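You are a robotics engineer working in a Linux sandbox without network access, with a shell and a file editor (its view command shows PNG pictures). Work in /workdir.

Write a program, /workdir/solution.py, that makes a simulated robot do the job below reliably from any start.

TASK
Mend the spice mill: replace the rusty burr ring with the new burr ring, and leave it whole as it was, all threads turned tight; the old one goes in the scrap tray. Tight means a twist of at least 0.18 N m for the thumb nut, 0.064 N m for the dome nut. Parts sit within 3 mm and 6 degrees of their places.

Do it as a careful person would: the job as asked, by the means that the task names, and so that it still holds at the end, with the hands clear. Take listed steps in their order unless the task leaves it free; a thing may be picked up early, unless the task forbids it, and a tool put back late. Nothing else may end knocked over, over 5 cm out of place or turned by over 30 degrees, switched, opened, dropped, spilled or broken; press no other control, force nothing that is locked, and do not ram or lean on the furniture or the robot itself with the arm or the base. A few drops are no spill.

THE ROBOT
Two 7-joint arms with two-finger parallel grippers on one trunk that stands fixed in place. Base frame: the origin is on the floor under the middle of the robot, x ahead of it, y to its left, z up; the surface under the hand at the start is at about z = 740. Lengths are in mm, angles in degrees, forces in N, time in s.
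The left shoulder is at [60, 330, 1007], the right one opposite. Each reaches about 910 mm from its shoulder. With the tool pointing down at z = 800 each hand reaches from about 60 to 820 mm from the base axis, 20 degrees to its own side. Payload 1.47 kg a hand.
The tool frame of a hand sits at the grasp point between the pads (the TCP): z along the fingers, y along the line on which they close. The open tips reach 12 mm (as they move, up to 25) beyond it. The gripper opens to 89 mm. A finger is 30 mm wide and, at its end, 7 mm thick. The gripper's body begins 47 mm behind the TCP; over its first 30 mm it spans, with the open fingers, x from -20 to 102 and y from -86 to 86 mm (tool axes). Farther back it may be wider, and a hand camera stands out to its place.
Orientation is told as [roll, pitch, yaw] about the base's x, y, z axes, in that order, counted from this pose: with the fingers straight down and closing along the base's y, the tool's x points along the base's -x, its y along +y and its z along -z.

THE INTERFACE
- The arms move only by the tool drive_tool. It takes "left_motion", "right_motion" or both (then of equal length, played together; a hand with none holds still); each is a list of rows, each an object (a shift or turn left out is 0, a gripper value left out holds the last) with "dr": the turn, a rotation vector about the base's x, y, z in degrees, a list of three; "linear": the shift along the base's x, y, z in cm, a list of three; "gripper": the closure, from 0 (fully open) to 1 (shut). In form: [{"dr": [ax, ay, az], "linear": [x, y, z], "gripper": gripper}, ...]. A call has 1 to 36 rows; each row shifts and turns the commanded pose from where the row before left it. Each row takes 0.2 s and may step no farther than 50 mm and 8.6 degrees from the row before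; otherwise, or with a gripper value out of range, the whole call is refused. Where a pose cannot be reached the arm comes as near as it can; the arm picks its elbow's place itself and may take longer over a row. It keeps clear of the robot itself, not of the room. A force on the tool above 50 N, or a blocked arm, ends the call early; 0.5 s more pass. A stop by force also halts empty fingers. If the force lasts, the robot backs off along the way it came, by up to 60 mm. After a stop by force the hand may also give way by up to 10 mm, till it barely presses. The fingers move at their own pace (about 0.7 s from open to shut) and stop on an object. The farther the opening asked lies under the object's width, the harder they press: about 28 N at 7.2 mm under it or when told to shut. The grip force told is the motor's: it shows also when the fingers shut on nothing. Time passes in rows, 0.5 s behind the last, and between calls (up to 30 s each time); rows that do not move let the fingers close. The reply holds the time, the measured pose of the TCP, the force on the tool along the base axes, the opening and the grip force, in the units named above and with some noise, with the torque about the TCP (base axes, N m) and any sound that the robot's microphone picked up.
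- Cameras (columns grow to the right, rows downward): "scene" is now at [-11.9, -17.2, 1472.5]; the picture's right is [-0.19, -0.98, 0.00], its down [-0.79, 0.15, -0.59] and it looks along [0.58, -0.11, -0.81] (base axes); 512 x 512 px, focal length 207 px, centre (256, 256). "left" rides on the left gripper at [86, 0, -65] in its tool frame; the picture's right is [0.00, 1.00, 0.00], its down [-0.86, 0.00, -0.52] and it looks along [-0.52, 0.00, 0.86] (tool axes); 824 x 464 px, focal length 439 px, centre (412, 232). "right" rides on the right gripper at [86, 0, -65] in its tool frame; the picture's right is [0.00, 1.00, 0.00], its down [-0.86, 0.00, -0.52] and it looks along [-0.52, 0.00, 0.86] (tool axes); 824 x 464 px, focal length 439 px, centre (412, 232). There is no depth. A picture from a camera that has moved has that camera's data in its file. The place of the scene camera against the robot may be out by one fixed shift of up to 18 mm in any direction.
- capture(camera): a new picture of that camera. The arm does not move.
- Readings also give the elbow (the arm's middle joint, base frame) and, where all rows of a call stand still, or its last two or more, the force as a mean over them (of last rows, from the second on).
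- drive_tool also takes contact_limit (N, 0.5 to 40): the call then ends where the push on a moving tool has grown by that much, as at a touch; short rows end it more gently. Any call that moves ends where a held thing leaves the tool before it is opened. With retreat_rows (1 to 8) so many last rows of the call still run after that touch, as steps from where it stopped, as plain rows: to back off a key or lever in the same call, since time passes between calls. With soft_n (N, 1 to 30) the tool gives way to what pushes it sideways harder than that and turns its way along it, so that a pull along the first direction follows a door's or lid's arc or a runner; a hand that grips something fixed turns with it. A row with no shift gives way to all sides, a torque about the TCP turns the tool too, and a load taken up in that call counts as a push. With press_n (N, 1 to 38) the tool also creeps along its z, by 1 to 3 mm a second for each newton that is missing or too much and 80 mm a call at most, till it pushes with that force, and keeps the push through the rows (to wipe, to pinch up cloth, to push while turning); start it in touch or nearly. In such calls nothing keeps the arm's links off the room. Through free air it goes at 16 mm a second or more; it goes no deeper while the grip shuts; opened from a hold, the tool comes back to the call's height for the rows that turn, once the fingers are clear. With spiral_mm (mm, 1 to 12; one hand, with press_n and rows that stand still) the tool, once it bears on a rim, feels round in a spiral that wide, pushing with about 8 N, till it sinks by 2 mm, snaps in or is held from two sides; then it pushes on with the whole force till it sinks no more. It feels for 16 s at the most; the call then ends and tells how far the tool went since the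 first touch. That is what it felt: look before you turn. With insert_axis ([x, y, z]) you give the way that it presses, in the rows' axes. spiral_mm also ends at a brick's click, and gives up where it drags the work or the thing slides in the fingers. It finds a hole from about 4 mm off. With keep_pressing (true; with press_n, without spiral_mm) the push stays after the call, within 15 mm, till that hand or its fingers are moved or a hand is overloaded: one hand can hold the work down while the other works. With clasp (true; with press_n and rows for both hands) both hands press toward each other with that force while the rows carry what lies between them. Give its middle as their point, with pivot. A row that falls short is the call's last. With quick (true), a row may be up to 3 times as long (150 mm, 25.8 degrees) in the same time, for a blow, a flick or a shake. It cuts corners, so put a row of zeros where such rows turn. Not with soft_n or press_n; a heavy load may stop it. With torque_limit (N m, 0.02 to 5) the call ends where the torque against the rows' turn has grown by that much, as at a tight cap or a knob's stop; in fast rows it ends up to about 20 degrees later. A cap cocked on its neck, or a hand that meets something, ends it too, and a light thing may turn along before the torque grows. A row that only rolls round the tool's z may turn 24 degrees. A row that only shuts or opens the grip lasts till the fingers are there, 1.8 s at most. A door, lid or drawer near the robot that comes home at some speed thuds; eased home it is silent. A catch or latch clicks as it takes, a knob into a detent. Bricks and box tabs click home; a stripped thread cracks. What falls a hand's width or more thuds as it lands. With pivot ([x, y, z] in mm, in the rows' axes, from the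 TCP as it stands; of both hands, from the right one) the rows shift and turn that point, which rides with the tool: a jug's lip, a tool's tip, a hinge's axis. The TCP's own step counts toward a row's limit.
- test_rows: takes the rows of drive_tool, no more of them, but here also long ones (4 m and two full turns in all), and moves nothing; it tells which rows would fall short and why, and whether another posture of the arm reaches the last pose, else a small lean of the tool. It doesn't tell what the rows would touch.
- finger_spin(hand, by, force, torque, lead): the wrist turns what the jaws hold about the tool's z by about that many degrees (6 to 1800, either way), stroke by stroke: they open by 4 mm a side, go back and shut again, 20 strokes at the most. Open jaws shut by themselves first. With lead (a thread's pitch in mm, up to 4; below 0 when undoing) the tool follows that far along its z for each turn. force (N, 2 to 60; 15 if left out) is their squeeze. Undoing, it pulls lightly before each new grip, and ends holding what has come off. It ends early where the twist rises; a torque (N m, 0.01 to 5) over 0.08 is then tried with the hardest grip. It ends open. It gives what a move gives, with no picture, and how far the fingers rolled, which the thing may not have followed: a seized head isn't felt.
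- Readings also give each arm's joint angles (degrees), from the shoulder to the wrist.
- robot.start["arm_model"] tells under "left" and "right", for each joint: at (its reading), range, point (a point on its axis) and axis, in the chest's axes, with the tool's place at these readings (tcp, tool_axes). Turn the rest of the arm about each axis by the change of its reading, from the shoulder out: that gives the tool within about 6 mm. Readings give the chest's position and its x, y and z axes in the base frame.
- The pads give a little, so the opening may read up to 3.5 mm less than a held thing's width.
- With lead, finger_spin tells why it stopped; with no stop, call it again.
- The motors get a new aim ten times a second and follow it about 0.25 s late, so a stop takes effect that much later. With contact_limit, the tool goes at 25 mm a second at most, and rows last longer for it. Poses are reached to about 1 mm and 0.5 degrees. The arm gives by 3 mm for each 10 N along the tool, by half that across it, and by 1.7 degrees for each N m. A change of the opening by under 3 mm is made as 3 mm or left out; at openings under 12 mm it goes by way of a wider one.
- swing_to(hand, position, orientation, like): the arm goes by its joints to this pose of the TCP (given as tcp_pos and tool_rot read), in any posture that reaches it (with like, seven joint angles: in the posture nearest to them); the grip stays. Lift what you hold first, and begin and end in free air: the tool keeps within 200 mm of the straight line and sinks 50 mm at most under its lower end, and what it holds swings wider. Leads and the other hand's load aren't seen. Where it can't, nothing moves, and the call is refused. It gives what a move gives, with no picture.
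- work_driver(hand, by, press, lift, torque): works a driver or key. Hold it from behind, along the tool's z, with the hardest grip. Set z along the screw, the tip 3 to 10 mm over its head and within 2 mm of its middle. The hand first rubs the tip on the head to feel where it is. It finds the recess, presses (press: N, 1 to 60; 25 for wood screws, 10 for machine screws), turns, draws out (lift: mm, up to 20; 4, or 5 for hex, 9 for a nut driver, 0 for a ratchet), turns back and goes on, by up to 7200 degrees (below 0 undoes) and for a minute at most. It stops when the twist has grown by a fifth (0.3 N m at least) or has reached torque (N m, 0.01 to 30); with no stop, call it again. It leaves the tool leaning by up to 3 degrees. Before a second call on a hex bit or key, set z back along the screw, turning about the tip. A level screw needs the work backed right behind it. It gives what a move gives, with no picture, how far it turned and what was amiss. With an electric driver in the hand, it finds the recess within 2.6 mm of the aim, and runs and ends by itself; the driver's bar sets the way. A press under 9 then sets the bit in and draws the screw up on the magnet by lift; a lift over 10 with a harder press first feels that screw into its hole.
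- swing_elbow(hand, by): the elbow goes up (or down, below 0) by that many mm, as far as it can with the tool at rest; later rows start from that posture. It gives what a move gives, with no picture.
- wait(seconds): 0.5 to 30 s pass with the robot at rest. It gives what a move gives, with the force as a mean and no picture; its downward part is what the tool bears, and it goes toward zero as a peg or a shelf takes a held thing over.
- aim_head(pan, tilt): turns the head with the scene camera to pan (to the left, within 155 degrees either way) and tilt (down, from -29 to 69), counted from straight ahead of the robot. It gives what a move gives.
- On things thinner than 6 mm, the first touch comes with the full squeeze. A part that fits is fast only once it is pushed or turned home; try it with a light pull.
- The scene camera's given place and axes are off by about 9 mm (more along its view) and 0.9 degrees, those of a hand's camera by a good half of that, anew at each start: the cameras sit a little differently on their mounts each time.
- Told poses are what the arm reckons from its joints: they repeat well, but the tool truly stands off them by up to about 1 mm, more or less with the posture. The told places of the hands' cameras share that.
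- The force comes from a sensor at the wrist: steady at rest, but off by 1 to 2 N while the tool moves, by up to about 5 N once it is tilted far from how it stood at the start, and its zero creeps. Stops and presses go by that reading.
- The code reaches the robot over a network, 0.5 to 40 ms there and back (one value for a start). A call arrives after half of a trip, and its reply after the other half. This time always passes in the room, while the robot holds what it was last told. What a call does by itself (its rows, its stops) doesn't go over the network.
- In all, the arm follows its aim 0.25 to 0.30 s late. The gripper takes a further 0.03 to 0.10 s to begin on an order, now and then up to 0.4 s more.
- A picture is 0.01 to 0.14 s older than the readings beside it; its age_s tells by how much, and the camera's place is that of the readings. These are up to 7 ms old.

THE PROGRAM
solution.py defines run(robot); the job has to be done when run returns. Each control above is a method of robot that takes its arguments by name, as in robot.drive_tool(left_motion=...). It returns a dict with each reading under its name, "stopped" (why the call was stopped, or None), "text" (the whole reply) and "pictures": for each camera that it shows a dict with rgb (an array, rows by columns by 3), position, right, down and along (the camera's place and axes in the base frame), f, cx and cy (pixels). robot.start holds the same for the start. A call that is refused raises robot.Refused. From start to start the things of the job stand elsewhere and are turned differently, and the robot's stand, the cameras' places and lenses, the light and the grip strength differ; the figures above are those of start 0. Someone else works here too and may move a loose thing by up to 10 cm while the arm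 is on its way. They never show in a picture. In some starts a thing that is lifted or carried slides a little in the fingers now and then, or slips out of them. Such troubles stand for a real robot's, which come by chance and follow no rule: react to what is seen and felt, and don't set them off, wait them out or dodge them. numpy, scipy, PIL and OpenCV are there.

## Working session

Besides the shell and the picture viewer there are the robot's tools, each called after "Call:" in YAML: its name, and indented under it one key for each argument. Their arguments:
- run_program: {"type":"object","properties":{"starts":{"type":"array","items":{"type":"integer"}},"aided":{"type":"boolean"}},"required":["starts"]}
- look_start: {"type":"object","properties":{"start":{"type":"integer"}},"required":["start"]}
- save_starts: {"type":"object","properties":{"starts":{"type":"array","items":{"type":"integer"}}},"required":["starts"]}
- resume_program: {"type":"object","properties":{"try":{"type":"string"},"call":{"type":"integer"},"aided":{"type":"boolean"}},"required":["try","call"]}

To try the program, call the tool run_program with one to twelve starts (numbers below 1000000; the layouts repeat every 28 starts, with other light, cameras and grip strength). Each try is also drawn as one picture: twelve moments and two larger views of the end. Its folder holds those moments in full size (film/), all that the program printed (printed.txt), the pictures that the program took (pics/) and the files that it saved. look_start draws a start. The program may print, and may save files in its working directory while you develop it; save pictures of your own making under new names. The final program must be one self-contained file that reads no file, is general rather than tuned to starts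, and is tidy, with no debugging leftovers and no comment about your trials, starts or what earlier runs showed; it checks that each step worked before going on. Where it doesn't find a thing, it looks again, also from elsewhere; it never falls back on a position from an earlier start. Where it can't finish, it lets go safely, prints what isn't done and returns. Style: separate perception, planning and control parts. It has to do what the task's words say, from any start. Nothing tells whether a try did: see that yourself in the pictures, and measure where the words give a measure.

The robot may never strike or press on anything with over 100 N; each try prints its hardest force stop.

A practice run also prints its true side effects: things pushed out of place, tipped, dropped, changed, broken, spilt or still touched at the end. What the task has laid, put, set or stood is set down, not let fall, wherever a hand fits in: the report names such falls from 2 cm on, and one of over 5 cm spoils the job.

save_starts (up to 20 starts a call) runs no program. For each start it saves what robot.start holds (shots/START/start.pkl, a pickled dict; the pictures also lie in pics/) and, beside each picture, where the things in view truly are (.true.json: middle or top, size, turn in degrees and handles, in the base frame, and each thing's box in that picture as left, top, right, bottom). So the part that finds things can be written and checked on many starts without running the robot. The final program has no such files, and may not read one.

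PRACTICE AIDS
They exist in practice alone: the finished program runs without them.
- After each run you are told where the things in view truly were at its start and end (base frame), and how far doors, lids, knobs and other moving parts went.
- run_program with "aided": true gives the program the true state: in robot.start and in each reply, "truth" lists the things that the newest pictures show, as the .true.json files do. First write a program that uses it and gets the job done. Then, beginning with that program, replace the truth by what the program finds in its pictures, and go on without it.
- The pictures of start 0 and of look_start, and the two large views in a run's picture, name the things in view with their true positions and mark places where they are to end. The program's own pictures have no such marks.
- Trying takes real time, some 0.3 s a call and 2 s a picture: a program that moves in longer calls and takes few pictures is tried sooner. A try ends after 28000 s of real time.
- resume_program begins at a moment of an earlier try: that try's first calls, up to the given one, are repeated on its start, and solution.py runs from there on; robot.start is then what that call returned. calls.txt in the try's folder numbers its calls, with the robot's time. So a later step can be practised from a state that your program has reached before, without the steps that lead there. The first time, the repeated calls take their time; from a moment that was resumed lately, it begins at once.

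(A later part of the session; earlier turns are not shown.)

```bash
cd /workdir; cat src/f_*.py
```

```text
# ======================================================================================
# Control: the hands
# ======================================================================================

SQUEEZE = 9.0
STILL = {}


class Slip(Trouble):
    """A held part has left the fingers."""


class Rig:
    """The robot and its latest readings."""

    def __init__(self, robot):
        self.robot, self.readings = robot, dict(robot.start)

    def call(self, control, **arguments):
        reply = getattr(self.robot, control)(**arguments)
        self.readings.update(reply)
        return reply


def grip_row(gap):
    return {'gripper': float(np.clip(1 - gap / FULL_GAP, 0, 1))}


class Hand:
    """One arm with its gripper and camera. Its aim is the pose that it was last told to take."""

    def __init__(self, rig, side):
        self.rig, self.side = rig, side
        self.arm = Arm(rig.readings, side)
        self.camera = Camera()
        self.aim = self.pose
        self.load = None

    def read(self, name):
        return np.array(self.rig.readings[f'{self.side}_{name}'], float)

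    @property
    def pose(self):
        rotation = Rotation.from_euler('xyz', self.read('tool_rot'), degrees=True).as_matrix()
        return pose(self.read('tcp_pos'), rotation) @ turn('y', 180)

    @property
    def gap(self):
        return float(self.read('finger_gap'))

    @property
    def shape(self):
        return hand_shape(round(self.gap))

    def look(self):
        picture = self.rig.call('capture', camera=self.side)['pictures'][self.side]
        return View(picture, self.camera, self.read('tcp_pos'), self.gap)

    def drive(self, rows, **options):
        """Plays rows; returns why they were stopped, or None."""
        for first in range(0, len(rows), 36):
            stopped = self.rig.call('drive_tool', **{f'{self.side}_motion': rows[first:first + 36]}, **options)['stopped']
            if stopped:
                break
        for row in rows:
            rotation = Rotation.from_rotvec(row.get('dr', [0, 0, 0]), degrees=True).as_matrix()
            self.aim = pose(self.aim[:3, 3] + 10 * np.array(row.get('linear', [0, 0, 0])), rotation @ self.aim[:3, :3])
        reached = self.pose
        if stopped or 'press_n' in options or distance(reached, self.aim) > 1:
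            self.aim[:3, 3] = reached[:3, 3]
        if stopped or angle_between(reached, self.aim) > 0.5:
            self.aim[:3, :3] = reached[:3, :3]
        self.check_load()
        return stopped

    def check_load(self):
        part = self.load
        if part and self.gap < part.width - SQUEEZE / 2:
            part.put(part.pose)
            self.load, part.lost, part.fallen = None, True, True
            raise Slip(f'the {part.name} slipped out of the fingers')

    def rows(self, start, goal, step):
        poses = [start, *self.arm.path(start, goal, step)]
        return [{'linear': ((there - here)[:3, 3] / 10).tolist(), 'dr': turn_between(here, there).tolist()}
                for here, there in zip(poses, poses[1:])]

    def at(self, goal, slack=1.2):
        return distance(self.pose, goal) < slack and angle_between(self.pose, goal) < 0.7 * slack

    def go(self, goal, step=30.0, slack=1.2, **options):
        """Moves straight through free air, and makes sure that the tool got there."""
        for attempt in range(4):
            if self.at(goal, slack if attempt else 0.5):
                return
            if attempt == 2:
                self.ease()
            stopped = self.drive(self.rows(self.aim, goal, step) + [STILL], **options)
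            if stopped and 'force' in stopped:
                raise Trouble(f'the {self.side} hand met something on its way')
        if not self.at(goal, 2.5 * slack):
            raise Trouble(f'the {self.side} hand did not get where it was sent')

    def follow(self, corners, gap=None):
        """Travels up, across and down, feeling its way on the last stretch."""
        up, over, goal = corners
        step = 22.0 if self.load else 35.0
        if not self.at(up, 3):
            self.go(up, step, 3)
        if gap is not None:
            self.set_gap(gap)
        self.go(over, step, 3)
        self.ease()
        if distance(over, goal) > 70:
            self.go(self.arm.within_reach(raised(goal, 60)), step, 3)
        self.go(goal, 5, contact_limit=10)

    def swing(self, goal, joints):
        """Goes by the joints to a pose, in the posture nearest to the given one."""
        angles = Rotation.from_matrix((goal @ turn('y', 180))[:3, :3]).as_euler('xyz', degrees=True)
        try:
            self.rig.call('swing_to', hand=self.side, position=goal[:3, 3].tolist(), orientation=angles.tolist(),
                          like=[float(joint) for joint in joints])
        except self.rig.robot.Refused:
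            return False
        self.aim = goal.copy() if self.at(goal, 1) else self.pose
        self.check_load()
        return True

    def ease(self):
        """Brings an elbow that has drifted sideways back up, in small steps that leave the tool in place."""
        drift = np.inf
        for _ in range(6):
            joints = self.read('joint angles')
            if not 20 < abs(joints[2]) < drift - 2:
                return
            drift = abs(joints[2])
            joints[[0, 2]] += np.clip(joints[2], -20, 20) * np.array([1, -1])
            if not self.swing(self.aim, joints):
                return

    def swing_home(self):
        """Goes from any start to the home pose, by a way that stays high."""
        home, side = self.arm.home, self.arm.side
        self.go(raised(self.aim, max(home[2, 3] + 40 - self.aim[2, 3], 0)), slack=10)
        joints = [-side * self.arm.azimuth(home[:3, 3]), -35, 0, 125, 0, 95, -120]
        if not self.swing(raised(home, 40), joints):
            self.go(pose(raised(home, 40)[:3, 3], self.aim[:3, :3]), slack=40)
            self.swing(raised(home, 40), joints)
        self.go(home, slack=3)

    def set_gap(self, gap):
        if abs(gap - self.gap) > 1.5:
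            self.drive([grip_row(gap)])

    def close_on(self, width, squeeze=SQUEEZE):
        """Shuts the fingers; tells whether something of this width is between them."""
        self.drive([grip_row(width - squeeze)])
        return -SQUEEZE / 2 < self.gap - width < 4

    def take(self, part):
        """From now on the part rides in this hand, and its loss is noticed."""
        part.put(part.pose, self)
        self.load = part

    def release(self, frame, carrier=None):
        part, self.load = self.load, None
        part.put(frame, carrier)
        self.set_gap(part.opening)

    def feel_to(self, goal, limit, slow):
        """Moves toward a goal, slowly on the last stretch, till it touches; returns how far it stopped short."""
        goal = self.arm.within_reach(goal, 4)
        for attempt in range(5):
            before, way = self.pose, (goal - self.aim)[:3, 3]
            near, rows = self.aim, []
            if attempt == 0 and np.linalg.norm(way) > slow + 4:
                near = pose(goal[:3, 3] - slow * unit(way), goal[:3, :3])
                rows = self.rows(self.aim, near, 4.5)
            stopped = self.drive(rows + self.rows(near, goal, 1.2), contact_limit=limit)
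            if not stopped or distance(self.pose, goal) < 1 or (attempt and distance(before, self.pose) < 1):
                break
        return distance(self.pose, goal)

    def lift(self, height, limit):
        """Pulls straight up; tells whether nothing held the hand back."""
        goal = self.arm.within_reach(raised(self.aim, height), 4)
        for _ in range(3):
            stopped = self.drive(self.rows(self.aim, goal, 3 if limit > 5 else 1.5) + [STILL], contact_limit=limit)
            if not stopped or 'force' in stopped:
                break
        return distance(self.pose, goal) < 3

    def spiral(self, width):
        """Feels round for the hole that the held part goes into."""
        self.drive([STILL] * 3, press_n=6, spiral_mm=width, insert_axis=[0, 0, -1])

    def roll_rows(self, degrees, step):
        """Rows that turn the tool about its own axis; anticlockwise as seen from above counts up."""
        count = int(np.ceil(abs(degrees) / step))
        return [{'dr': (-self.aim[:3, 2] * degrees / count).tolist()} for _ in range(count)]

    def twist(self, count):
        """The mean of some readings of the torque about the upright, at rest."""
        readings = []
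        for _ in range(count):
            self.drive([STILL])
            readings.append(self.read('torque')[2])
        return float(np.mean(readings))


class Strokes:
    """Turns a nut between the two ends of a stroke, following its thread up or down by a travel in mm."""

    def __init__(self, hand, nut, start, way, travel):
        self.hand, self.nut, self.start, self.way, self.travel = hand, nut, start, way, travel
        self.turned = 0.0
        self.zero = 0.0

    @property
    def done(self):
        """How far the present stroke has come."""
        middle = self.way * self.nut.span / 2
        return self.way * (middle + wrap(yaw_of(self.hand.aim) - yaw_of(self.start) - middle))

    @property
    def turns(self):
        return (self.turned + self.done) / 360

    def turn_to(self, angle, step=22.0, **options):
        """Rolls to an angle along the stroke; tells whether the torque stopped it."""
        for _ in range(4):
            if abs(angle - self.done) < 1:
                return False
            stopped = self.hand.drive(self.hand.roll_rows(self.way * (angle - self.done), step) + [STILL], **options)
            if stopped and 'torque' in stopped:
                return True
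            if stopped and 'force' in stopped:
                break
        if abs(angle - self.done) > 5:
            raise Trouble(f'the hand was held up while turning the {self.nut.name}')
        return False

    def take_new_grip(self, squeeze=SQUEEZE, tare=False):
        hand, nut = self.hand, self.nut
        self.turned += self.done
        hand.set_gap(nut.opening)
        self.turn_to(0)
        follow = raised(self.start, self.way * min(self.turned / 360, self.travel))
        if not hand.at(follow, 0.9):
            hand.drive(hand.rows(hand.aim, follow, 5))
        if tare:
            self.zero = hand.twist(6)
        if not hand.close_on(nut.width, squeeze):
            raise Trouble(f'the {nut.name} is not between the fingers')

    def undo(self):
        """Unscrews till a light pull lifts the nut off; it is then in the hand."""
        hand, nut = self.hand, self.nut
        while True:
            self.turn_to(nut.span)
            if self.turns > self.travel + 0.6:
                nut.put(raised(nut.seat, nut.turns), nut.base)
                hand.take(nut)
                before = hand.aim.copy()
                if hand.lift(8, 3.5):
                    return
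                hand.go(before, 3, slack=2)
                hand.load = None
                nut.put(raised(nut.seat, nut.turns), nut.base)
            if self.turns > nut.turns + 5:
                raise Trouble(f'the {nut.name} does not come off')
            self.take_new_grip()

    def run_down(self):
        """Screws on briskly, with an easy grip, till the nut is near its seat."""
        nut = self.nut
        while self.turns + nut.span / 360 < nut.turns - 0.6:
            self.turn_to(nut.span)
            if self.hand.read('torque')[2] > 0.12:
                return
            self.take_new_grip(6)

    def tighten(self):
        """Turns on till the twist rises, then in small steps till it is firm; returns the twist."""
        hand, nut = self.hand, self.nut
        self.take_new_grip(tare=True)
        twist, held = 0.0, 0.0
        while self.turns < nut.turns + 3:
            if self.done > nut.span - 3:
                self.take_new_grip()
            if twist < 0.05:
                self.turn_to(nut.span, 6, torque_limit=0.08)
            else:
                hand.drive(hand.roll_rows(-2.5, 3))
            twist = hand.twist(4) - self.zero
            if twist > nut.firm - 0.03:
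                twist = (twist + hand.twist(4) - self.zero) / 2
            held = held + 2.5 if twist > nut.tight + 0.03 else 0.0
            if twist > nut.firm or held > 25:
                return twist
        raise Trouble(f'the {nut.name} does not come tight')
```

```bash
cd /workdir; cat src/g_*.py
```

```text
# ======================================================================================
# The job
# ======================================================================================

class Job:
    """The steps of the repair. Each picks up from the present state, so that it can be tried again."""

    def __init__(self, robot):
        rig = Rig(robot)
        self.hands = [Hand(rig, 'left'), Hand(rig, 'right')]
        self.scene = Scene(self.hands)
        self.planner = Planner(self.scene)
        self.worker = self.holder = self.last_looker = None
        self.crank_yaw = 0.0

    def steps(self):
        scene = self.scene
        off = [scene.dome_nut, scene.crank, *scene.thumb_nuts, scene.hopper, scene.old_ring]
        on = [scene.new_ring, *reversed(off[:-1])]
        return ([('look over the mill and the table', self.survey)]
                + [(f'take off the {part.name}', functools.partial(self.take_off, part)) for part in off]
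                + [(f'put on the {part.name}', functools.partial(self.put_on, part)) for part in on]
                + [('clear the hands', self.clear_hands)])

    def run(self):
        steps = self.steps()
        for number, (name, step) in enumerate(steps):
            if not self.attempt(name, step, 7):
                self.attempt('let go safely', self.let_go, 2)
                print('Not done:', '; '.join(name for name, _ in steps[number:]))
                return
        print('The mill is mended, and the rusty ring is in the scrap tray.')

    def attempt(self, name, step, tries):
        for _ in range(tries):
            try:
                step()
                return True
            except (Trouble, self.hands[0].rig.robot.Refused) as trouble:
                print(f'Trying to {name}: {trouble}.')
        return False

    # ---- moving about

    def travel(self, hand, goal, gap=None):
        hand.follow(self.planner.route(hand, goal, hand.gap if gap is None else gap), gap)

    def send_home(self, hand):
        if not hand.at(hand.arm.home, 10):
            self.travel(hand, hand.arm.home)

    def employ(self, hand):
        """Makes room for a hand, and sees to it that its camera is calibrated."""
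        for other in self.hands:
            if other is not hand and other is not self.holder:
                self.send_home(other)
        if not hand.camera.calibrated:
            self.calibrate(hand)
        return hand

    def free_hands(self):
        return [hand for hand in self.hands if hand is not self.holder]

    # ---- looking

    def survey(self):
        hand, scene = self.hands[0], self.scene
        for each in reversed(self.hands):
            each.set_gap(FULL_GAP)
            each.swing_home()
        scene.assume_whole_mill(shift(600, 0, TABLE_HEIGHT + BOX_HEIGHT))
        views = [self.find_mill(hand)]
        scene.map_table([])
        round_views = self.calibrate(hand)
        if not scene.find_crank(round_views):
            raise Trouble('the crank was not seen')
        self.crank_yaw = yaw_of(scene.crank.pose) - yaw_of(scene.mill.pose)
        centre = scene.mill.pose[:3, 3]
        views += round_views + self.look_round(hand, centre - [170, 0, BOX_HEIGHT], (260, 100))
        scene.map_table(views)
        for thing in (scene.tray, scene.new_ring):
            if not scene.find(thing, views, centre, 300):
                views += self.search_for(hand, thing, centre)
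        scene.map_table(views)

    def find_mill(self, hand):
        """Looks down from high above till the mill is in view."""
        for x, y in ((470, 70), (470, -120), (470, 260), (330, 70), (600, 70)):
            hand.go(hand.arm.within_reach(hand.arm.facing([x, y, 1120], 50)), slack=10)
            hand.ease()
            view = hand.look()
            if self.scene.find_mill(view, [x + 130, y]):
                return view
        raise Trouble('the mill was not seen')

    def calibrate(self, hand):
        views = []
        for tool in self.planner.views_round_mill(hand):
            self.travel(hand, tool, FULL_GAP)
            views.append(hand.look())
        if not self.scene.calibrate(views):
            self.regain_mill(hand)
            raise Trouble('the mill was not where it had been seen')
        self.last_looker = hand
        return views

    def look_round(self, hand, place, rolls, height=250):
        views = []
        for tool in self.planner.lookouts(hand, place, rolls, height):
            self.travel(hand, tool, None if hand.load else FULL_GAP)
            views.append(hand.look())
        return views

    def search_for(self, hand, thing, centre):
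        """Looks for a loose thing from more and more sides of a place, then from close by; returns the views."""
        scene, views, shunned = self.scene, [], []
        for offset in ((0, 0), (-150, 0), (150, 0), (0, 120), (0, -90)):
            thing.lost = True
            views += self.look_round(hand, np.array([*(centre[:2] + offset), scene.table.height]), (100, 220))
            while views and len(shunned) < 4 and scene.find(thing, views[-4:], centre, 300, shunned):
                place = apply(thing.pose, thing.shape.middle)
                close = self.look_round(hand, place, (90, 180, 270), 110)
                if close and scene.find(thing, close, place, 0):
                    return views + close
                thing.lost = True
                shunned.append(place)
        thing.put(pose(centre))
        thing.lost = True
        raise Trouble(f'the {thing.name} was not found')

    def recover(self, part):
        """Finds a part that has fallen or was moved, and stands it upright."""
        for _ in range(7):
            if part.lost:
                if self.holder:
                    self.back_off_crank(self.holder)
                self.search_for(self.employ(self.last_looker), part, part.pose[:3, 3])
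                self.scene.judge_fall(part)
            if not part.fallen:
                return
            if part.carrier is None:
                self.pick_up(part, self.planner.grip_to_turn_over(part))
            self.park(part.carrier, part)
            part.lost = True
        raise Trouble(f'the {part.name} could not be stood upright')

    def regain_mill(self, hand):
        hand.go(hand.arm.within_reach(raised(hand.aim, 1120 - hand.aim[2, 3])), slack=10)
        self.find_mill(hand)

    def check_mill(self, hand):
        """Looks at the mill from where the hand is, and from another side if that fails."""
        scene, start = self.scene, hand.aim.copy()
        view = hand.look()
        if not scene.refit_mill(view):
            self.travel(hand, hand.arm.within_reach(self.planner.views_round_mill(hand)[1] @ shift(z=-60)))
            if not scene.refit_mill(hand.look()):
                self.regain_mill(hand)
                raise Trouble('the mill was not where it had been seen')
            self.travel(hand, start)
        self.last_looker = hand
        return view

    # ---- holding the crank, so that the spindle stands still

    def steady_crank(self):
        """Has one hand hold the crank's knob, once the other has seen where that is."""
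        if not self.holder:
            self.worker, holder = self.planner.crank_hands()
            hand = self.employ(self.worker)
            self.travel(hand, self.planner.views_round_mill(hand)[3], FULL_GAP)
            if not self.scene.find_crank([self.check_mill(hand)]):
                raise Trouble('the crank was not seen')
            self.send_home(hand)
            self.hold_crank(holder)

    def hold_crank(self, hand):
        tool = cheapest(self.planner.holds(hand), 'hold the crank').tool
        self.travel(hand, tool @ shift(z=-70), 50)
        if hand.feel_to(tool, 5, 0) > 4 or not hand.close_on(24, 6):
            self.back_off_crank(hand)
            raise Trouble('the knob of the crank was not between the fingers')
        self.holder = hand

    def back_off_crank(self, hand):
        hand.set_gap(50)
        hand.go(hand.aim @ shift(z=-70), 20, slack=5)
        self.holder = None
        self.send_home(hand)

    # ---- taking parts off

    def take_off(self, part):
        self.recover(part)
        if part.mounted:
            self.free(part)
        if part.carrier is None:
            self.pick_up(part, self.planner.grip_on_table(part, self.free_hands()))
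        if part is self.scene.old_ring:
            self.scrap(part.carrier, part)
        else:
            self.park(part.carrier, part)

    def free(self, part):
        """Takes a part off the mill and lifts it clear."""
        scene, planner = self.scene, self.planner
        if part is scene.dome_nut:
            self.steady_crank()
        if isinstance(part, Nut):
            hand = self.employ(self.worker if part is scene.dome_nut else planner.thumb_nut_hand(part))
            height = self.height_of(part)
            start = self.close_on_mill(hand, part, lambda: planner.stroke_end(hand, part, -1, height))
            Strokes(hand, part, start, 1, max(part.turns - height, 0)).undo()
        else:
            _, hand, grip = planner.grip_on_mill(part, self.free_hands())
            self.close_on_mill(self.employ(hand), part, lambda: upright_grip(part.pose, grip))
            if self.holder:
                self.back_off_crank(self.holder)
            hand.take(part)
        if not hand.lift(part.rise - self.height_of(part), 20):
            hand.feel_to(raised(hand.aim, -self.height_of(part)), 5, 20)
            hand.release(part.pose, part.base)
            raise Trouble(f'the {part.name} caught on the mill')

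    @staticmethod
    def height_of(part):
        return part.pose[2, 3] - part.seat[2, 3]

    def close_on_mill(self, hand, part, grip_pose):
        """Looks at the mill from over a mounted part, then grips the part; returns the tool's pose."""
        self.travel(hand, raised(grip_pose(), HOVER), part.opening)
        self.check_mill(hand)
        tool = hand.arm.within_reach(grip_pose(), 4)
        hand.go(hand.arm.within_reach(raised(tool, HOVER - 10)))
        if hand.feel_to(tool, 5, 6) > 2.5 or not hand.close_on(part.width):
            hand.set_gap(part.opening)
            raise Trouble(f'the {part.name} was not between the fingers')
        return tool

    def set_down(self, hand, tool, carrier=None):
        """Lowers the held part till it stands, and lets go; keeps hold if it doesn't land where it should."""
        part = hand.load
        hand.go(hand.arm.within_reach(raised(tool, HOVER - 15)))
        short = hand.feel_to(raised(tool, -8), 3, 16)
        if not 1 < short < 15:
            hand.go(hand.arm.within_reach(raised(tool, HOVER)), 15, slack=3)
            return False
        hand.release(tool @ part.local, carrier)
        hand.go(hand.arm.within_reach(raised(tool, HOVER)), 15, slack=3)
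        return True

    def park(self, hand, part):
        shunned = []
        for _ in range(3):
            spot = self.planner.parking(hand, part, inverse(part.local), self.planner.reserved(part), shunned)
            tool = cheapest([spot], f'put the {part.name} down').tool
            place = tool @ part.local
            self.travel(hand, raised(tool, HOVER))
            self.scene.refit_held(part, hand.look())
            if self.set_down(hand, place @ inverse(part.local)):
                return
            shunned.append(place[:3, 3])
        raise Trouble(f'the {part.name} found no footing on the table')

    def scrap(self, hand, ring):
        scene = self.scene

        def spot():
            return cheapest(self.planner.tray_spots(hand, inverse(ring.local)), 'reach the tray').tool

        if scene.tray.lost:
            self.search_for(hand, scene.tray, scene.tray.pose[:3, 3])
        self.travel(hand, raised(spot(), HOVER + 15))
        view = hand.look()
        scene.refit_held(ring, view)
        if not scene.refit(scene.tray, view):
            scene.tray.lost = True
            raise Trouble('the tray was not where it had been seen')
        tool = spot()
        self.travel(hand, raised(tool, HOVER))
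        if not self.set_down(hand, tool):
            raise Trouble('the ring found no footing in the tray')

    # ---- putting parts on

    def pick_up(self, part, choice):
        """Takes a loose part up with a chosen hand and grip, after a look at whether it is still there."""
        _, hand, grip = choice
        self.travel(self.employ(hand), raised(part.pose @ grip, HOVER), part.opening)
        if not self.scene.refit(part, hand.look()):
            part.lost = True
            raise Trouble(f'the {part.name} was not where it had been seen')
        tool = part.pose @ grip
        hand.go(hand.arm.within_reach(raised(tool, HOVER - 10)))
        if hand.feel_to(tool, 5, 6) > 2.5 or not hand.close_on(part.width):
            hand.set_gap(part.opening)
            part.lost = part.fallen = True
            raise Trouble(f'the {part.name} was not between the fingers')
        hand.take(part)
        hand.go(hand.arm.within_reach(raised(tool, HOVER / 2)), 8, slack=3)

    def put_on(self, part):
        scene = self.scene
        self.recover(part)
        if part is scene.dome_nut and part.carrier is None:
            self.steady_crank()
        if part.mounted:
            self.free(part)
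        for _ in range(3):
            if part.carrier is None:
                self.fetch(part)
            if part.well_held:
                break
            self.lay_aside(part.carrier, part)
        else:
            raise Trouble(f'found no good grip on the {part.name}')
        hand = part.carrier
        self.insert(hand, part)
        if isinstance(part, Nut):
            self.screw_down(hand, part)
        else:
            if part is scene.crank:
                self.bring_crank_round(hand)
            hand.release(upright(part.seat[:3, 3], yaw_of(part.pose)), part.base)
        hand.go(hand.arm.within_reach(raised(hand.aim, HOVER)), 15, slack=3)
        self.check_seat(hand, part)

    def fetch(self, part):
        """Takes a part up with a hand that has seen, with nothing in it, where the part is to go."""
        scene, planner = self.scene, self.planner
        if part in (scene.dome_nut, scene.crank):
            hands = [self.worker]
        else:
            hands = [planner.thumb_nut_hand(part)] if isinstance(part, Nut) else self.hands
        choice = planner.grip_on_table(part, hands, alike(part.seat, 60 if part is scene.crank else part.period))
        hand = self.employ(choice.hand)
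        if part in (scene.new_ring, scene.crank) or (part is scene.hopper and hand is not self.last_looker):
            above = pose(apply(scene.mill.pose, [0, 0, 128])) @ attitude(yaw_of(scene.mill.pose) + 180)
            self.travel(hand, above, 50)
            if not scene.refit_spindle(self.check_mill(hand)):
                raise Trouble('the spindle was not seen standing in the mill')
        self.pick_up(part, choice)

    def lay_aside(self, hand, part):
        """Puts a part down for a better grip; for the ring there is room on the mill's box."""
        if part is not self.scene.new_ring:
            return self.park(hand, part)
        self.travel(hand, raised(self.planner.ledge(hand, inverse(part.local)), HOVER))
        self.scene.refit_held(part, self.check_mill(hand))
        if not self.set_down(hand, self.planner.ledge(hand, inverse(part.local))):
            raise Trouble('the ring found no footing on the box')

    def seat_pose(self, hand, part):
        """The tool's pose with the held part where it is to be brought: on its seat, or where its thread begins."""
        scene, grip = self.scene, inverse(part.local)
        if isinstance(part, Nut):
            start = self.planner.stroke_end(hand, part, 1)
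            frame = raised(part.seat, part.turns)
            return frame @ turn('z', yaw_of(start) - yaw_of(frame @ grip)) @ grip
        if part is scene.crank:
            wanted = yaw_of(scene.mill.pose) + self.crank_yaw
            return min(alike(part.seat, 60), key=lambda frame: abs(wrap(yaw_of(frame) - wanted))) @ grip
        return cheapest((Choice(self.planner.effort(hand, frame @ grip, part.rise)
                                + 0.3 * (part is scene.hopper and angle_between(frame, part.seat) > 90), hand, frame @ grip)
                         for frame in alike(part.seat, part.period)), f'bring the {part.name} to the mill').tool

    def insert(self, hand, part):
        """Lowers the held part onto the mill, feeling for its way where it sticks."""
        scene = self.scene
        rise = part.rise - (part.turns if isinstance(part, Nut) else 0)
        self.travel(hand, raised(self.seat_pose(hand, part), rise))
        view = hand.look()
        scene.refit_held(part, view)
        if not part.well_held:
            raise Trouble(f'the {part.name} has slid in the fingers')
        if not scene.refit_mill(view):
            self.check_mill(hand)
        if part.base is scene.spindle:
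            scene.refit_spindle(view)
        tool = self.seat_pose(hand, part)
        offset = (scene.spindle.pose - scene.mill.pose)[:3, 3] * (part is scene.new_ring)
        hand.go(hand.arm.within_reach(pose(offset) @ raised(tool, rise), 4), 10)
        if not self.sink(hand, part, tool):
            hand.lift(rise - (hand.pose - tool)[2, 3], 20)
            raise Trouble(f'the {part.name} did not go onto its seat')

    def sink(self, hand, part, tool):
        def left():
            return (hand.pose - tool)[2, 3]

        hand.feel_to(raised(tool, -4), 3, part.depth + 8)
        for width in (3, 4, 5):
            if left() < 2.5:
                break
            hand.spiral(width)
            if part is self.scene.crank and 2.5 <= left() < 9:
                self.feel_for_hexagon(hand, left)
        return left() < 2.5

    def feel_for_hexagon(self, hand, left):
        """Swings the crank to and fro on the spindle's hexagon, bearing on it lightly, till it drops."""
        axis = pose(self.scene.crank.pose[:3, 3])
        for angle in (6, -12, 18, -24, 30, -36):
            goal = axis @ turn('z', angle) @ inverse(axis) @ hand.aim
            hand.drive(hand.rows(hand.aim, goal, 1) + [STILL], press_n=3, insert_axis=[0, 0, -1])
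            if left() < 2.5:
                return

    def bring_crank_round(self, hand):
        """Turns the crank and the spindle back to where the crank pointed, and hands the knob to the other hand."""
        scene = self.scene
        axis = pose(scene.crank.pose[:3, 3])
        angle = wrap(yaw_of(scene.mill.pose) + self.crank_yaw - yaw_of(scene.crank.pose))
        count = int(abs(angle) / 4)
        for _ in range(count):
            hand.drive(hand.rows(hand.aim, axis @ turn('z', angle / count) @ inverse(axis) @ hand.aim, 3))
        self.hold_crank(scene.other_hand(hand))

    def screw_down(self, hand, nut):
        start = hand.aim.copy()
        hand.load = None
        nut.put(raised(nut.seat, nut.turns / 2), nut.base)
        strokes = Strokes(hand, nut, start, -1, nut.turns)
        strokes.run_down()
        twist = strokes.tighten()
        nut.put(nut.seat, nut.base)
        hand.set_gap(nut.opening)
        print(f'The {nut.name} is tight at {twist:.2f} N m after {strokes.turns:.1f} turns.')

    def check_seat(self, hand, part):
        view = self.check_mill(hand)
        seen = self.scene.see_on_seat(part, view)
        if seen.support > 0.4 and seen.pose[2, 3] - part.seat[2, 3] > 3.5:
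            part.put(seen.pose, part.base)
            raise Trouble(f'the {part.name} stands too high')
        if part is self.scene.new_ring:
            self.scene.refit_spindle(view)

    # ---- the end

    def clear_hands(self):
        for hand in self.free_hands():
            self.send_home(hand)
        if self.holder:
            self.back_off_crank(self.holder)

    def let_go(self):
        for hand in self.hands:
            if hand.load:
                self.park(hand, hand.load)
            elif hand is not self.holder:
                hand.set_gap(min(hand.gap + 12, FULL_GAP))
        if self.scene.table:
            self.clear_hands()


def upright_grip(frame, grip):
    """The tool's pose for a grip on a part, leaving aside any sag of the part."""
    return pose((frame @ grip)[:3, 3]) @ turn('z', yaw_of(frame)) @ pose(rotation=grip[:3, :3])


def run(robot):
    Job(robot).run()
```

```bash
cd /workdir; cat src/e_*.py
```

```text
# ======================================================================================
# Planning: reach, clearance, routes, grips and places to put things down
# ======================================================================================

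FULL_GAP = 88.8
HOVER = 45.0
DETOUR = 4.0


class Trouble(Exception):
    """A step didn't work out as planned."""


class Arm:
    """What an arm can reach, reckoned with its elbow up."""

    SPARE = 8.0

    def __init__(self, start, side):
        model = start['arm_model'][side]
        joints, axis = np.array(model['point'], float), np.array(model['tool_axes'][2], float)
        self.shoulder = np.array(start['chest position'], float) + joints[0]
        self.upper, self.fore = np.linalg.norm(joints[3] - joints[0]), np.linalg.norm(joints[4] - joints[3])
        self.droop = np.degrees(np.arccos(abs(unit(joints[4] - joints[3]) @ model['axis'][4])))
        self.length = (model['tcp'] - joints[4]) @ axis
        self.offset = np.linalg.norm(model['tcp'] - joints[4] - self.length * axis)
        self.side = 1 if side == 'left' else -1
        self.home = self.facing([330, 420 * self.side, 1100], 180 - 120 * self.side)

    def azimuth(self, position):
        return bearing(np.asarray(position) - self.shoulder)

    def facing(self, position, roll, lean=0.0):
        """The tool at a position, with its wrist rolled from 0 to 360."""
        return pose(position) @ attitude(self.azimuth(position) + roll, lean)

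    def wrist(self, tool):
        axis = tool[:3, 2]
        out = tool[:3, 3] - self.length * axis - self.shoulder
        return self.shoulder + out - self.offset * unit(out - (out @ axis) * axis)

    def elbow(self, tool):
        out = self.wrist(tool) - self.shoulder
        span, along = np.linalg.norm(out), unit(out)
        ahead = np.clip((span ** 2 + self.upper ** 2 - self.fore ** 2) / (2 * span), -self.upper, self.upper)
        return self.shoulder + ahead * along + np.sqrt(self.upper ** 2 - ahead ** 2) * unit(UP - along[2] * along)

    def margin(self, tool):
        """How much farther the arm could stretch."""
        return self.upper + self.fore - np.linalg.norm(self.wrist(tool) - self.shoulder)

    def wrist_angles(self, tool):
        """The roll of the tool, from 0 to 360, and its bend from the forearm."""
        wrist = self.wrist(tool)
        forearm = apply(turn(heading(self.azimuth(wrist) + 90), self.droop), unit(wrist - self.elbow(tool)))
        hinge = np.cross(forearm, tool[:3, 2])
        return (np.degrees(np.arctan2(-hinge @ tool[:3, 0], hinge @ tool[:3, 1])) % 360,
                np.degrees(np.arccos(np.clip(forearm @ tool[:3, 2], -1, 1))))

    def within_reach(self, tool, most=25.0, spare=SPARE):
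        """The tool, tipped about its pads toward the shoulder by as little as brings it within reach."""
        pads = pose((tool @ PADS)[:3, 3])
        axis = heading(self.azimuth(tool[:3, 3]) - 90)
        for tip in np.arange(0, most + 0.1, 0.5):
            tipped = pads @ turn(axis, tip) @ inverse(pads) @ tool
            if self.margin(tipped) >= spare:
                break
        return tipped

    def strain(self, tool):
        """How awkward a pose is: 0 at ease, infinite beyond reach."""
        tipped = self.within_reach(tool, 4)
        margin, (roll, bend) = self.margin(tipped), self.wrist_angles(tipped)
        excess = np.array([(40 - margin) / (40 - self.SPARE), (margin - 380) / 100, (abs(roll - 180) - 125) / 40,
                           (35 - bend) / 27, (bend - 120) / 40])
        if excess.max() > 1:
            return np.inf
        return np.maximum(excess, 0).sum() + 2 * angle_between(tool, tipped)

    def bones(self, tool):
        """Points along the forearm and the hand."""
        joints = [self.elbow(tool), self.wrist(tool), *apply(tool, [[0, 0, -self.length], [0, 0, -60]])]
        return np.concatenate([np.linspace(first, second, 6) for first, second in zip(joints, joints[1:])])

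    def path(self, start, goal, step):
        """Poses on the straight way to a goal, turning the way round that the wrist allows."""
        winding = [self.azimuth(self.wrist(tool)) + self.wrist_angles(tool)[0] for tool in (start, goal)]
        spin = wrap(yaw_of(goal) - yaw_of(start))
        spin += 360 * round((winding[1] - winding[0] - spin) / 360)
        first, last = (turn('z', -yaw_of(tool)) @ pose(rotation=tool[:3, :3]) for tool in (start, goal))
        tip = np.radians(turn_between(first, last))
        count = int(np.ceil(max(1, distance(start, goal) / step, np.hypot(spin, np.degrees(np.linalg.norm(tip))) / 6.5)))
        poses = [upright(start[:3, 3] + share * (goal - start)[:3, 3], yaw_of(start) + share * spin)
                 @ nudge([0, 0, 0, *(share * tip)]) @ first for share in np.arange(1, count) / count]
        return [self.within_reach(tool) if abs(spin) > 20 else tool for tool in poses] + [goal]


class Obstacles:
    """The heights to stay above. Ground that wasn't seen to be bare is taken to rise steeply."""

    def __init__(self, table, things, arm, other_hand=None):
        self.table, self.arm = table, arm
        self.bones = other_hand and other_hand.arm.bones(other_hand.pose)
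        self.tight = table.tops(things + [other_hand] if other_hand else things)
        self.loose = ndimage.maximum_filter(self.tight, 7)
        self.doubt = self.table.height + np.minimum(1.5 * self.table.strangeness, 280)

    def passable(self, points):
        cells, heights = self.table.index(points), points[:, 2]
        return np.all(heights > np.maximum(self.loose[cells] + 9, self.doubt[cells] - 10))

    def hazard(self, points):
        """How near to harm it is to bring these points down: 0 in the clear, infinite in a known thing."""
        cells, heights = self.table.index(points), points[:, 2]
        if np.any(heights < self.tight[cells] - 1.5):
            return np.inf
        close = (heights < self.loose[cells]) & (self.loose[cells] > self.table.height)
        return max(np.max(self.doubt[cells] - heights), 0) / 20 + 0.6 * close.any()

    def crowding(self, tool):
        """How near the arm comes to the other one."""
        if self.bones is None:
            return 0.0
        apart = np.linalg.norm(self.arm.bones(tool)[:, None] - self.bones, axis=2).min()
        return np.inf if apart < 130 else max(200 - apart, 0) / 25


Choice = collections.namedtuple('Choice', 'cost hand tool')


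def cheapest(choices, what):
    best = min(choices, key=lambda choice: choice.cost, default=None)
    if best is None or not np.isfinite(best.cost):
        raise Trouble(f'found no way to {what}')
    return best


def alike(frame, period):
    """The poses in which a thing of this period looks as it does in a frame."""
    return [frame @ turn('z', yaw) for yaw in range(0, 360, period or 30)]


class Planner:
    """Chooses hands, poses and routes from what is known of the scene; moves nothing."""

    def __init__(self, scene):
        self.scene = scene

    def obstacles_now(self, hand):
        scene = self.scene
        return Obstacles(scene.table, scene.things(hand.load), hand.arm, scene.other_hand(hand))

    def obstacles_for(self, hand, part):
        """What is in the way when a part is on the table: the other hand for the dome nut, a bare mill for a ring."""
        scene = self.scene
        gone = [other for other in scene.parts if other.carrier and part.shape is RING]
        return Obstacles(scene.table, scene.things(part, *gone), hand.arm,
                         scene.other_hand(hand) if part is scene.dome_nut else None)

    def route(self, hand, goal, gap):
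        """The corners of the lowest clear way to a goal: straight up, across and straight down."""
        obstacles = self.obstacles_now(hand)
        body = hand_shape(round(gap)).points
        if hand.load:
            body = np.concatenate([body, apply(hand.load.local, hand.load.shape.points)])
        lowest = max(hand.aim[2, 3], goal[2, 3])
        for height in np.arange(lowest, max(lowest, self.scene.table.height + 420) + 1, 8):
            up, over = (hand.arm.within_reach(raised(tool, height - tool[2, 3])) for tool in (hand.aim, goal))
            if all(obstacles.passable(apply(tool, body)) for tool in [up, *hand.arm.path(up, over, 12)]):
                return up, over, hand.arm.within_reach(goal)
        raise Trouble('found no clear way for the hand')

    def views_round_mill(self, hand):
        """Poses above the mill from which the hand's camera sees it from all round."""
        arm = hand.arm
        return [arm.facing(apply(self.scene.mill.pose, [0, 0, 160]), 180 + arm.side * roll, lean)
                for roll, lean in ((-135, 0), (-45, 0), (-30, 30), (45, 0), (120, 0))]

    def lookouts(self, hand, place, rolls, height):
        """Poses, at a height over a place or as much higher as is clear, from which the hand's camera sees it."""
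        obstacles, body, tools = self.obstacles_now(hand), hand_shape(round(FULL_GAP)).points, []
        for roll in rolls:
            for rise in range(0, 160, 20):
                tool = hand.arm.within_reach(hand.arm.facing(place + (height + rise) * UP, roll), spare=30)
                if np.isfinite(hand.arm.strain(tool) + obstacles.crowding(tool)) and obstacles.passable(apply(tool, body)):
                    tools.append(tool)
                    break
        return tools

    @staticmethod
    def effort(hand, tool, rise):
        """The cost of working at a pose and straight above it."""
        return max(hand.arm.strain(tool), hand.arm.strain(raised(tool, rise)))

    @staticmethod
    def reluctance(hand):
        """A hand whose camera is not yet calibrated is used only where it is clearly better."""
        return 0.0 if hand.camera.calibrated else 2.5

    def stroke_middle(self, hand, nut):
        """The tool on a seated nut, halfway through a stroke; at a stud it keeps its camera off the hopper."""
        position = apply(nut.seat, [0, 0, nut.grip_height])
        if nut is self.scene.dome_nut:
            return hand.arm.facing(position, 180)
        return pose(position) @ attitude(bearing(self.scene.mill.pose[:3, 3] - position))

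    def stroke_end(self, hand, nut, way, height=0.0):
        """The tool at the anticlockwise (1) or clockwise (-1) end of a stroke, on a nut at a height over its seat."""
        return raised(self.stroke_middle(hand, nut), height) @ turn('z', -way * nut.span / 2)

    def nut_effort(self, hand, nut):
        return max(self.effort(hand, self.stroke_end(hand, nut, way), nut.turns + 4) for way in (-1, 1))

    def thumb_nut_hand(self, nut):
        return cheapest((Choice(self.nut_effort(hand, nut) + self.reluctance(hand), hand, None)
                         for hand in self.scene.hands), f'reach a {nut.name}').hand

    def crank_hands(self):
        """The hand that works on the dome nut and the crank, and the one that holds the crank's knob."""
        scene = self.scene
        grip = scene.crank.pose @ scene.crank.grips[0]
        choices = [Choice(max(self.nut_effort(worker, scene.dome_nut), self.effort(worker, grip, scene.crank.rise))
                          + self.reluctance(worker) + min(hold.cost for hold in self.holds(holder)), worker, holder)
                   for worker, holder in (scene.hands, scene.hands[::-1])]
        return cheapest(choices, 'hold the crank and turn the dome nut')[1:]

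    def holds(self, hand):
        """Grips on the crank's knob from beyond it, with the hand lying low and its camera underneath."""
        crank = self.scene.crank
        knob = pose(apply(crank.pose, KNOB))
        tools = [knob @ attitude(yaw_of(crank.pose) + hand.arm.side * -swing, -60) @ shift(z=-13)
                 for swing in (20, 0, 35)]
        return [Choice(0.5 * rank + max(hand.arm.strain(tool), hand.arm.strain(tool @ shift(z=-70))), hand, tool)
                for rank, tool in enumerate(tools)]

    def grip_cost(self, hand, obstacles, part, frame, grip):
        """The cost of holding a part in a frame, to take it up from there or to leave it there."""
        tool = frame @ grip
        cost = self.effort(hand, tool, HOVER / 2)
        if np.isfinite(cost):
            cost += obstacles.crowding(tool) + obstacles.hazard(apply(tool, hand_shape(round(part.opening)).points))
        return cost

    def grip_on_mill(self, part, hands):
        """The hand and the grip that lift a part off the mill and can take it to where it goes."""
        scene = self.scene
        choices = [Choice(self.effort(hand, part.pose @ grip, part.rise) + self.reluctance(hand), hand, grip)
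                   for hand in hands for grip in part.grips]
        best = Choice(np.inf, None, None)
        for cost, hand, grip in sorted(choices, key=lambda choice: choice.cost):
            if cost >= best.cost:
                break
            if part is scene.old_ring:
                cost += min(spot.cost for spot in self.tray_spots(hand, grip))
            if part is scene.hopper:
                cost += max(self.parking(hand, part, grip, self.reserved(part)).cost - 3, 0)
            best = min(best, Choice(cost, hand, grip), key=lambda choice: choice.cost)
        return cheapest([best], f'take the {part.name} off the mill')

    def grip_on_table(self, part, hands, seats=()):
        """The hand and the grip that take a loose part up, so that it can go to one of the seats."""
        choices = []
        for hand in hands:
            obstacles = self.obstacles_for(hand, part)
            onward = [(grip, min((self.effort(hand, seat @ grip, part.rise) for seat in seats), default=0))
                      for grip in part.grips]
            onward += [(grip, DETOUR if seats else 0) for grip in part.spare_grips]
            choices += [Choice(self.grip_cost(hand, obstacles, part, part.pose, grip) + cost + self.reluctance(hand),
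                               hand, grip) for grip, cost in onward if np.isfinite(cost)]
        return cheapest(choices, f'take up the {part.name}')

    def grip_to_turn_over(self, part):
        """The hand and the grip that take a fallen part by its handle, so that it can be turned most upright."""
        ground = apply(part.pose, part.shape.points)[:, 2].min()
        fingers, grips = finger_shape(part.width).points, []
        for frame in alike(part.pose, part.period):
            handle = frame @ part.handle.frame
            for half, lean in itertools.product((0, 180), (0, -20, -30, 20, 40)) if abs(handle[2, 1]) < 0.3 else ():
                tool = pose(handle[:3, 3]) @ attitude(yaw_of(handle) + half, lean) @ shift(lean / 4, 0, -17)
                tool = raised(tool, max(ground + 1.5 - apply(tool, fingers)[:, 2].min(), 0))
                grips.append(inverse(part.pose) @ tool)
        choices = []
        for hand in self.scene.hands:
            obstacles = self.obstacles_for(hand, part)
            choices += [Choice(self.grip_cost(hand, obstacles, part, part.pose, grip) + self.reluctance(hand)
                               + tilt_of(self.turned_over(part, grip)) / 8, hand, grip) for grip in grips]
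        return cheapest(choices, f'take up the fallen {part.name}')

    @staticmethod
    def turned_over(part, grip):
        """The most upright stance that leaning the hand can give a part at the table."""
        frame = min((attitude(0, lean) @ inverse(grip) for lean in range(-28, 63, 5)), key=tilt_of)
        return part.resting(frame, apply(grip, hand_shape(round(part.opening)).points))

    def ledge(self, hand, grip):
        """The tool's pose that stands the new ring on a free corner of the mill's box."""
        ring = self.scene.new_ring
        obstacles = self.obstacles_for(hand, ring)
        frames = [frame for ledge in LEDGES for frame in alike(self.scene.mill.pose @ shift(*ledge), 60)]
        return cheapest((Choice(self.grip_cost(hand, obstacles, ring, frame, grip) + frame[0, 3] / 100, hand, frame @ grip)
                         for frame in frames), 'stand the ring on the box').tool

    def tray_spots(self, hand, grip):
        """The ways to stand the old ring in the middle of the tray; each holds the tool's pose."""
        ring = self.scene.old_ring
        obstacles = self.obstacles_for(hand, ring)
        return [Choice(self.grip_cost(hand, obstacles, ring, frame, grip), hand, frame @ grip)
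                for frame in alike(raised(self.scene.tray.pose, TRAY_FLOOR), 30)]

    def parking(self, hand, part, grip, reserved=(), shunned=()):
        """The best way to stand a part on bare table, below the reserved points and off the shunned places."""
        table = self.scene.table
        obstacles = self.obstacles_for(hand, part)
        ceiling = np.full(table.bare.shape, np.inf)
        for points in reserved:
            np.minimum.at(ceiling, table.index(points), points[:, 2] - 6)
        ceiling = ndimage.minimum_filter(ceiling, 5)
        stance = self.turned_over(part, grip) if part.fallen else part.resting(np.eye(4))
        solid, grip = apply(stance, part.shape.points), stance @ grip
        width = np.ptp(solid[:, :2], axis=0).min() / 2
        apart = table.distance_from(obstacles.tight > table.height)
        room = np.minimum(table.room, apart + 12)
        fits = (table.room >= max(16, 0.4 * width)) & (apart >= width)
        places = table.cells[::2, ::2][fits[::2, ::2]]
        costs = (np.linalg.norm((places - self.scene.mill.pose[:3, 3])[:, :2], axis=1) / 150
                 + np.maximum(max(64 if part.fallen else 36, width) - room[table.index(places)], 0) / 10)
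        for place in shunned:
            costs[np.linalg.norm((places - place)[:, :2], axis=1) < 40] = np.inf
        best = Choice(np.inf, hand, None)
        for k in np.argsort(costs):
            if costs[k] >= best.cost:
                break
            if hand.arm.margin(pose(places[k]) @ grip) < -25:
                continue
            for frame in alike(upright(places[k], yaw_of(self.scene.mill.pose)), 15 if width > 30 else 30):
                points = apply(frame, solid)
                if np.all(points[:, 2] < ceiling[table.index(points)]):
                    cost = costs[k] + obstacles.hazard(points) + abs(wrap(yaw_of(frame @ grip) - yaw_of(hand.aim))) / 400
                    if cost < best.cost:
                        cost += self.grip_cost(hand, obstacles, part, frame, grip)
                    if cost < best.cost:
                        best = Choice(cost, hand, frame @ grip)
        return best

    def reserved(self, part):
        """The room that a parked part has to leave for the rings and for the hopper."""
        scene, clouds = self.scene, []
        ring, hopper = scene.new_ring, scene.hopper
        if not ring.mounted and part is not ring:
            _, hand, grip = self.grip_on_table(ring, scene.hands, alike(ring.seat, 60))
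            clouds.append(apply(ring.pose @ grip, hand_shape(ring.opening).points))
        if scene.old_ring.mounted and hopper.mounted and part is not hopper:
            _, hand, grip = self.grip_on_mill(hopper, scene.hands)
            tool = self.parking(hand, hopper, grip, clouds).tool
            clouds += [apply(tool @ inverse(grip), HOPPER.points), apply(tool, hand_shape(hopper.opening).points)]
            _, hand, grip = self.grip_on_mill(scene.old_ring, scene.hands)
            clouds.append(apply(cheapest(self.tray_spots(hand, grip), 'reach the tray').tool, hand_shape(ring.opening).points))
        return clouds
```

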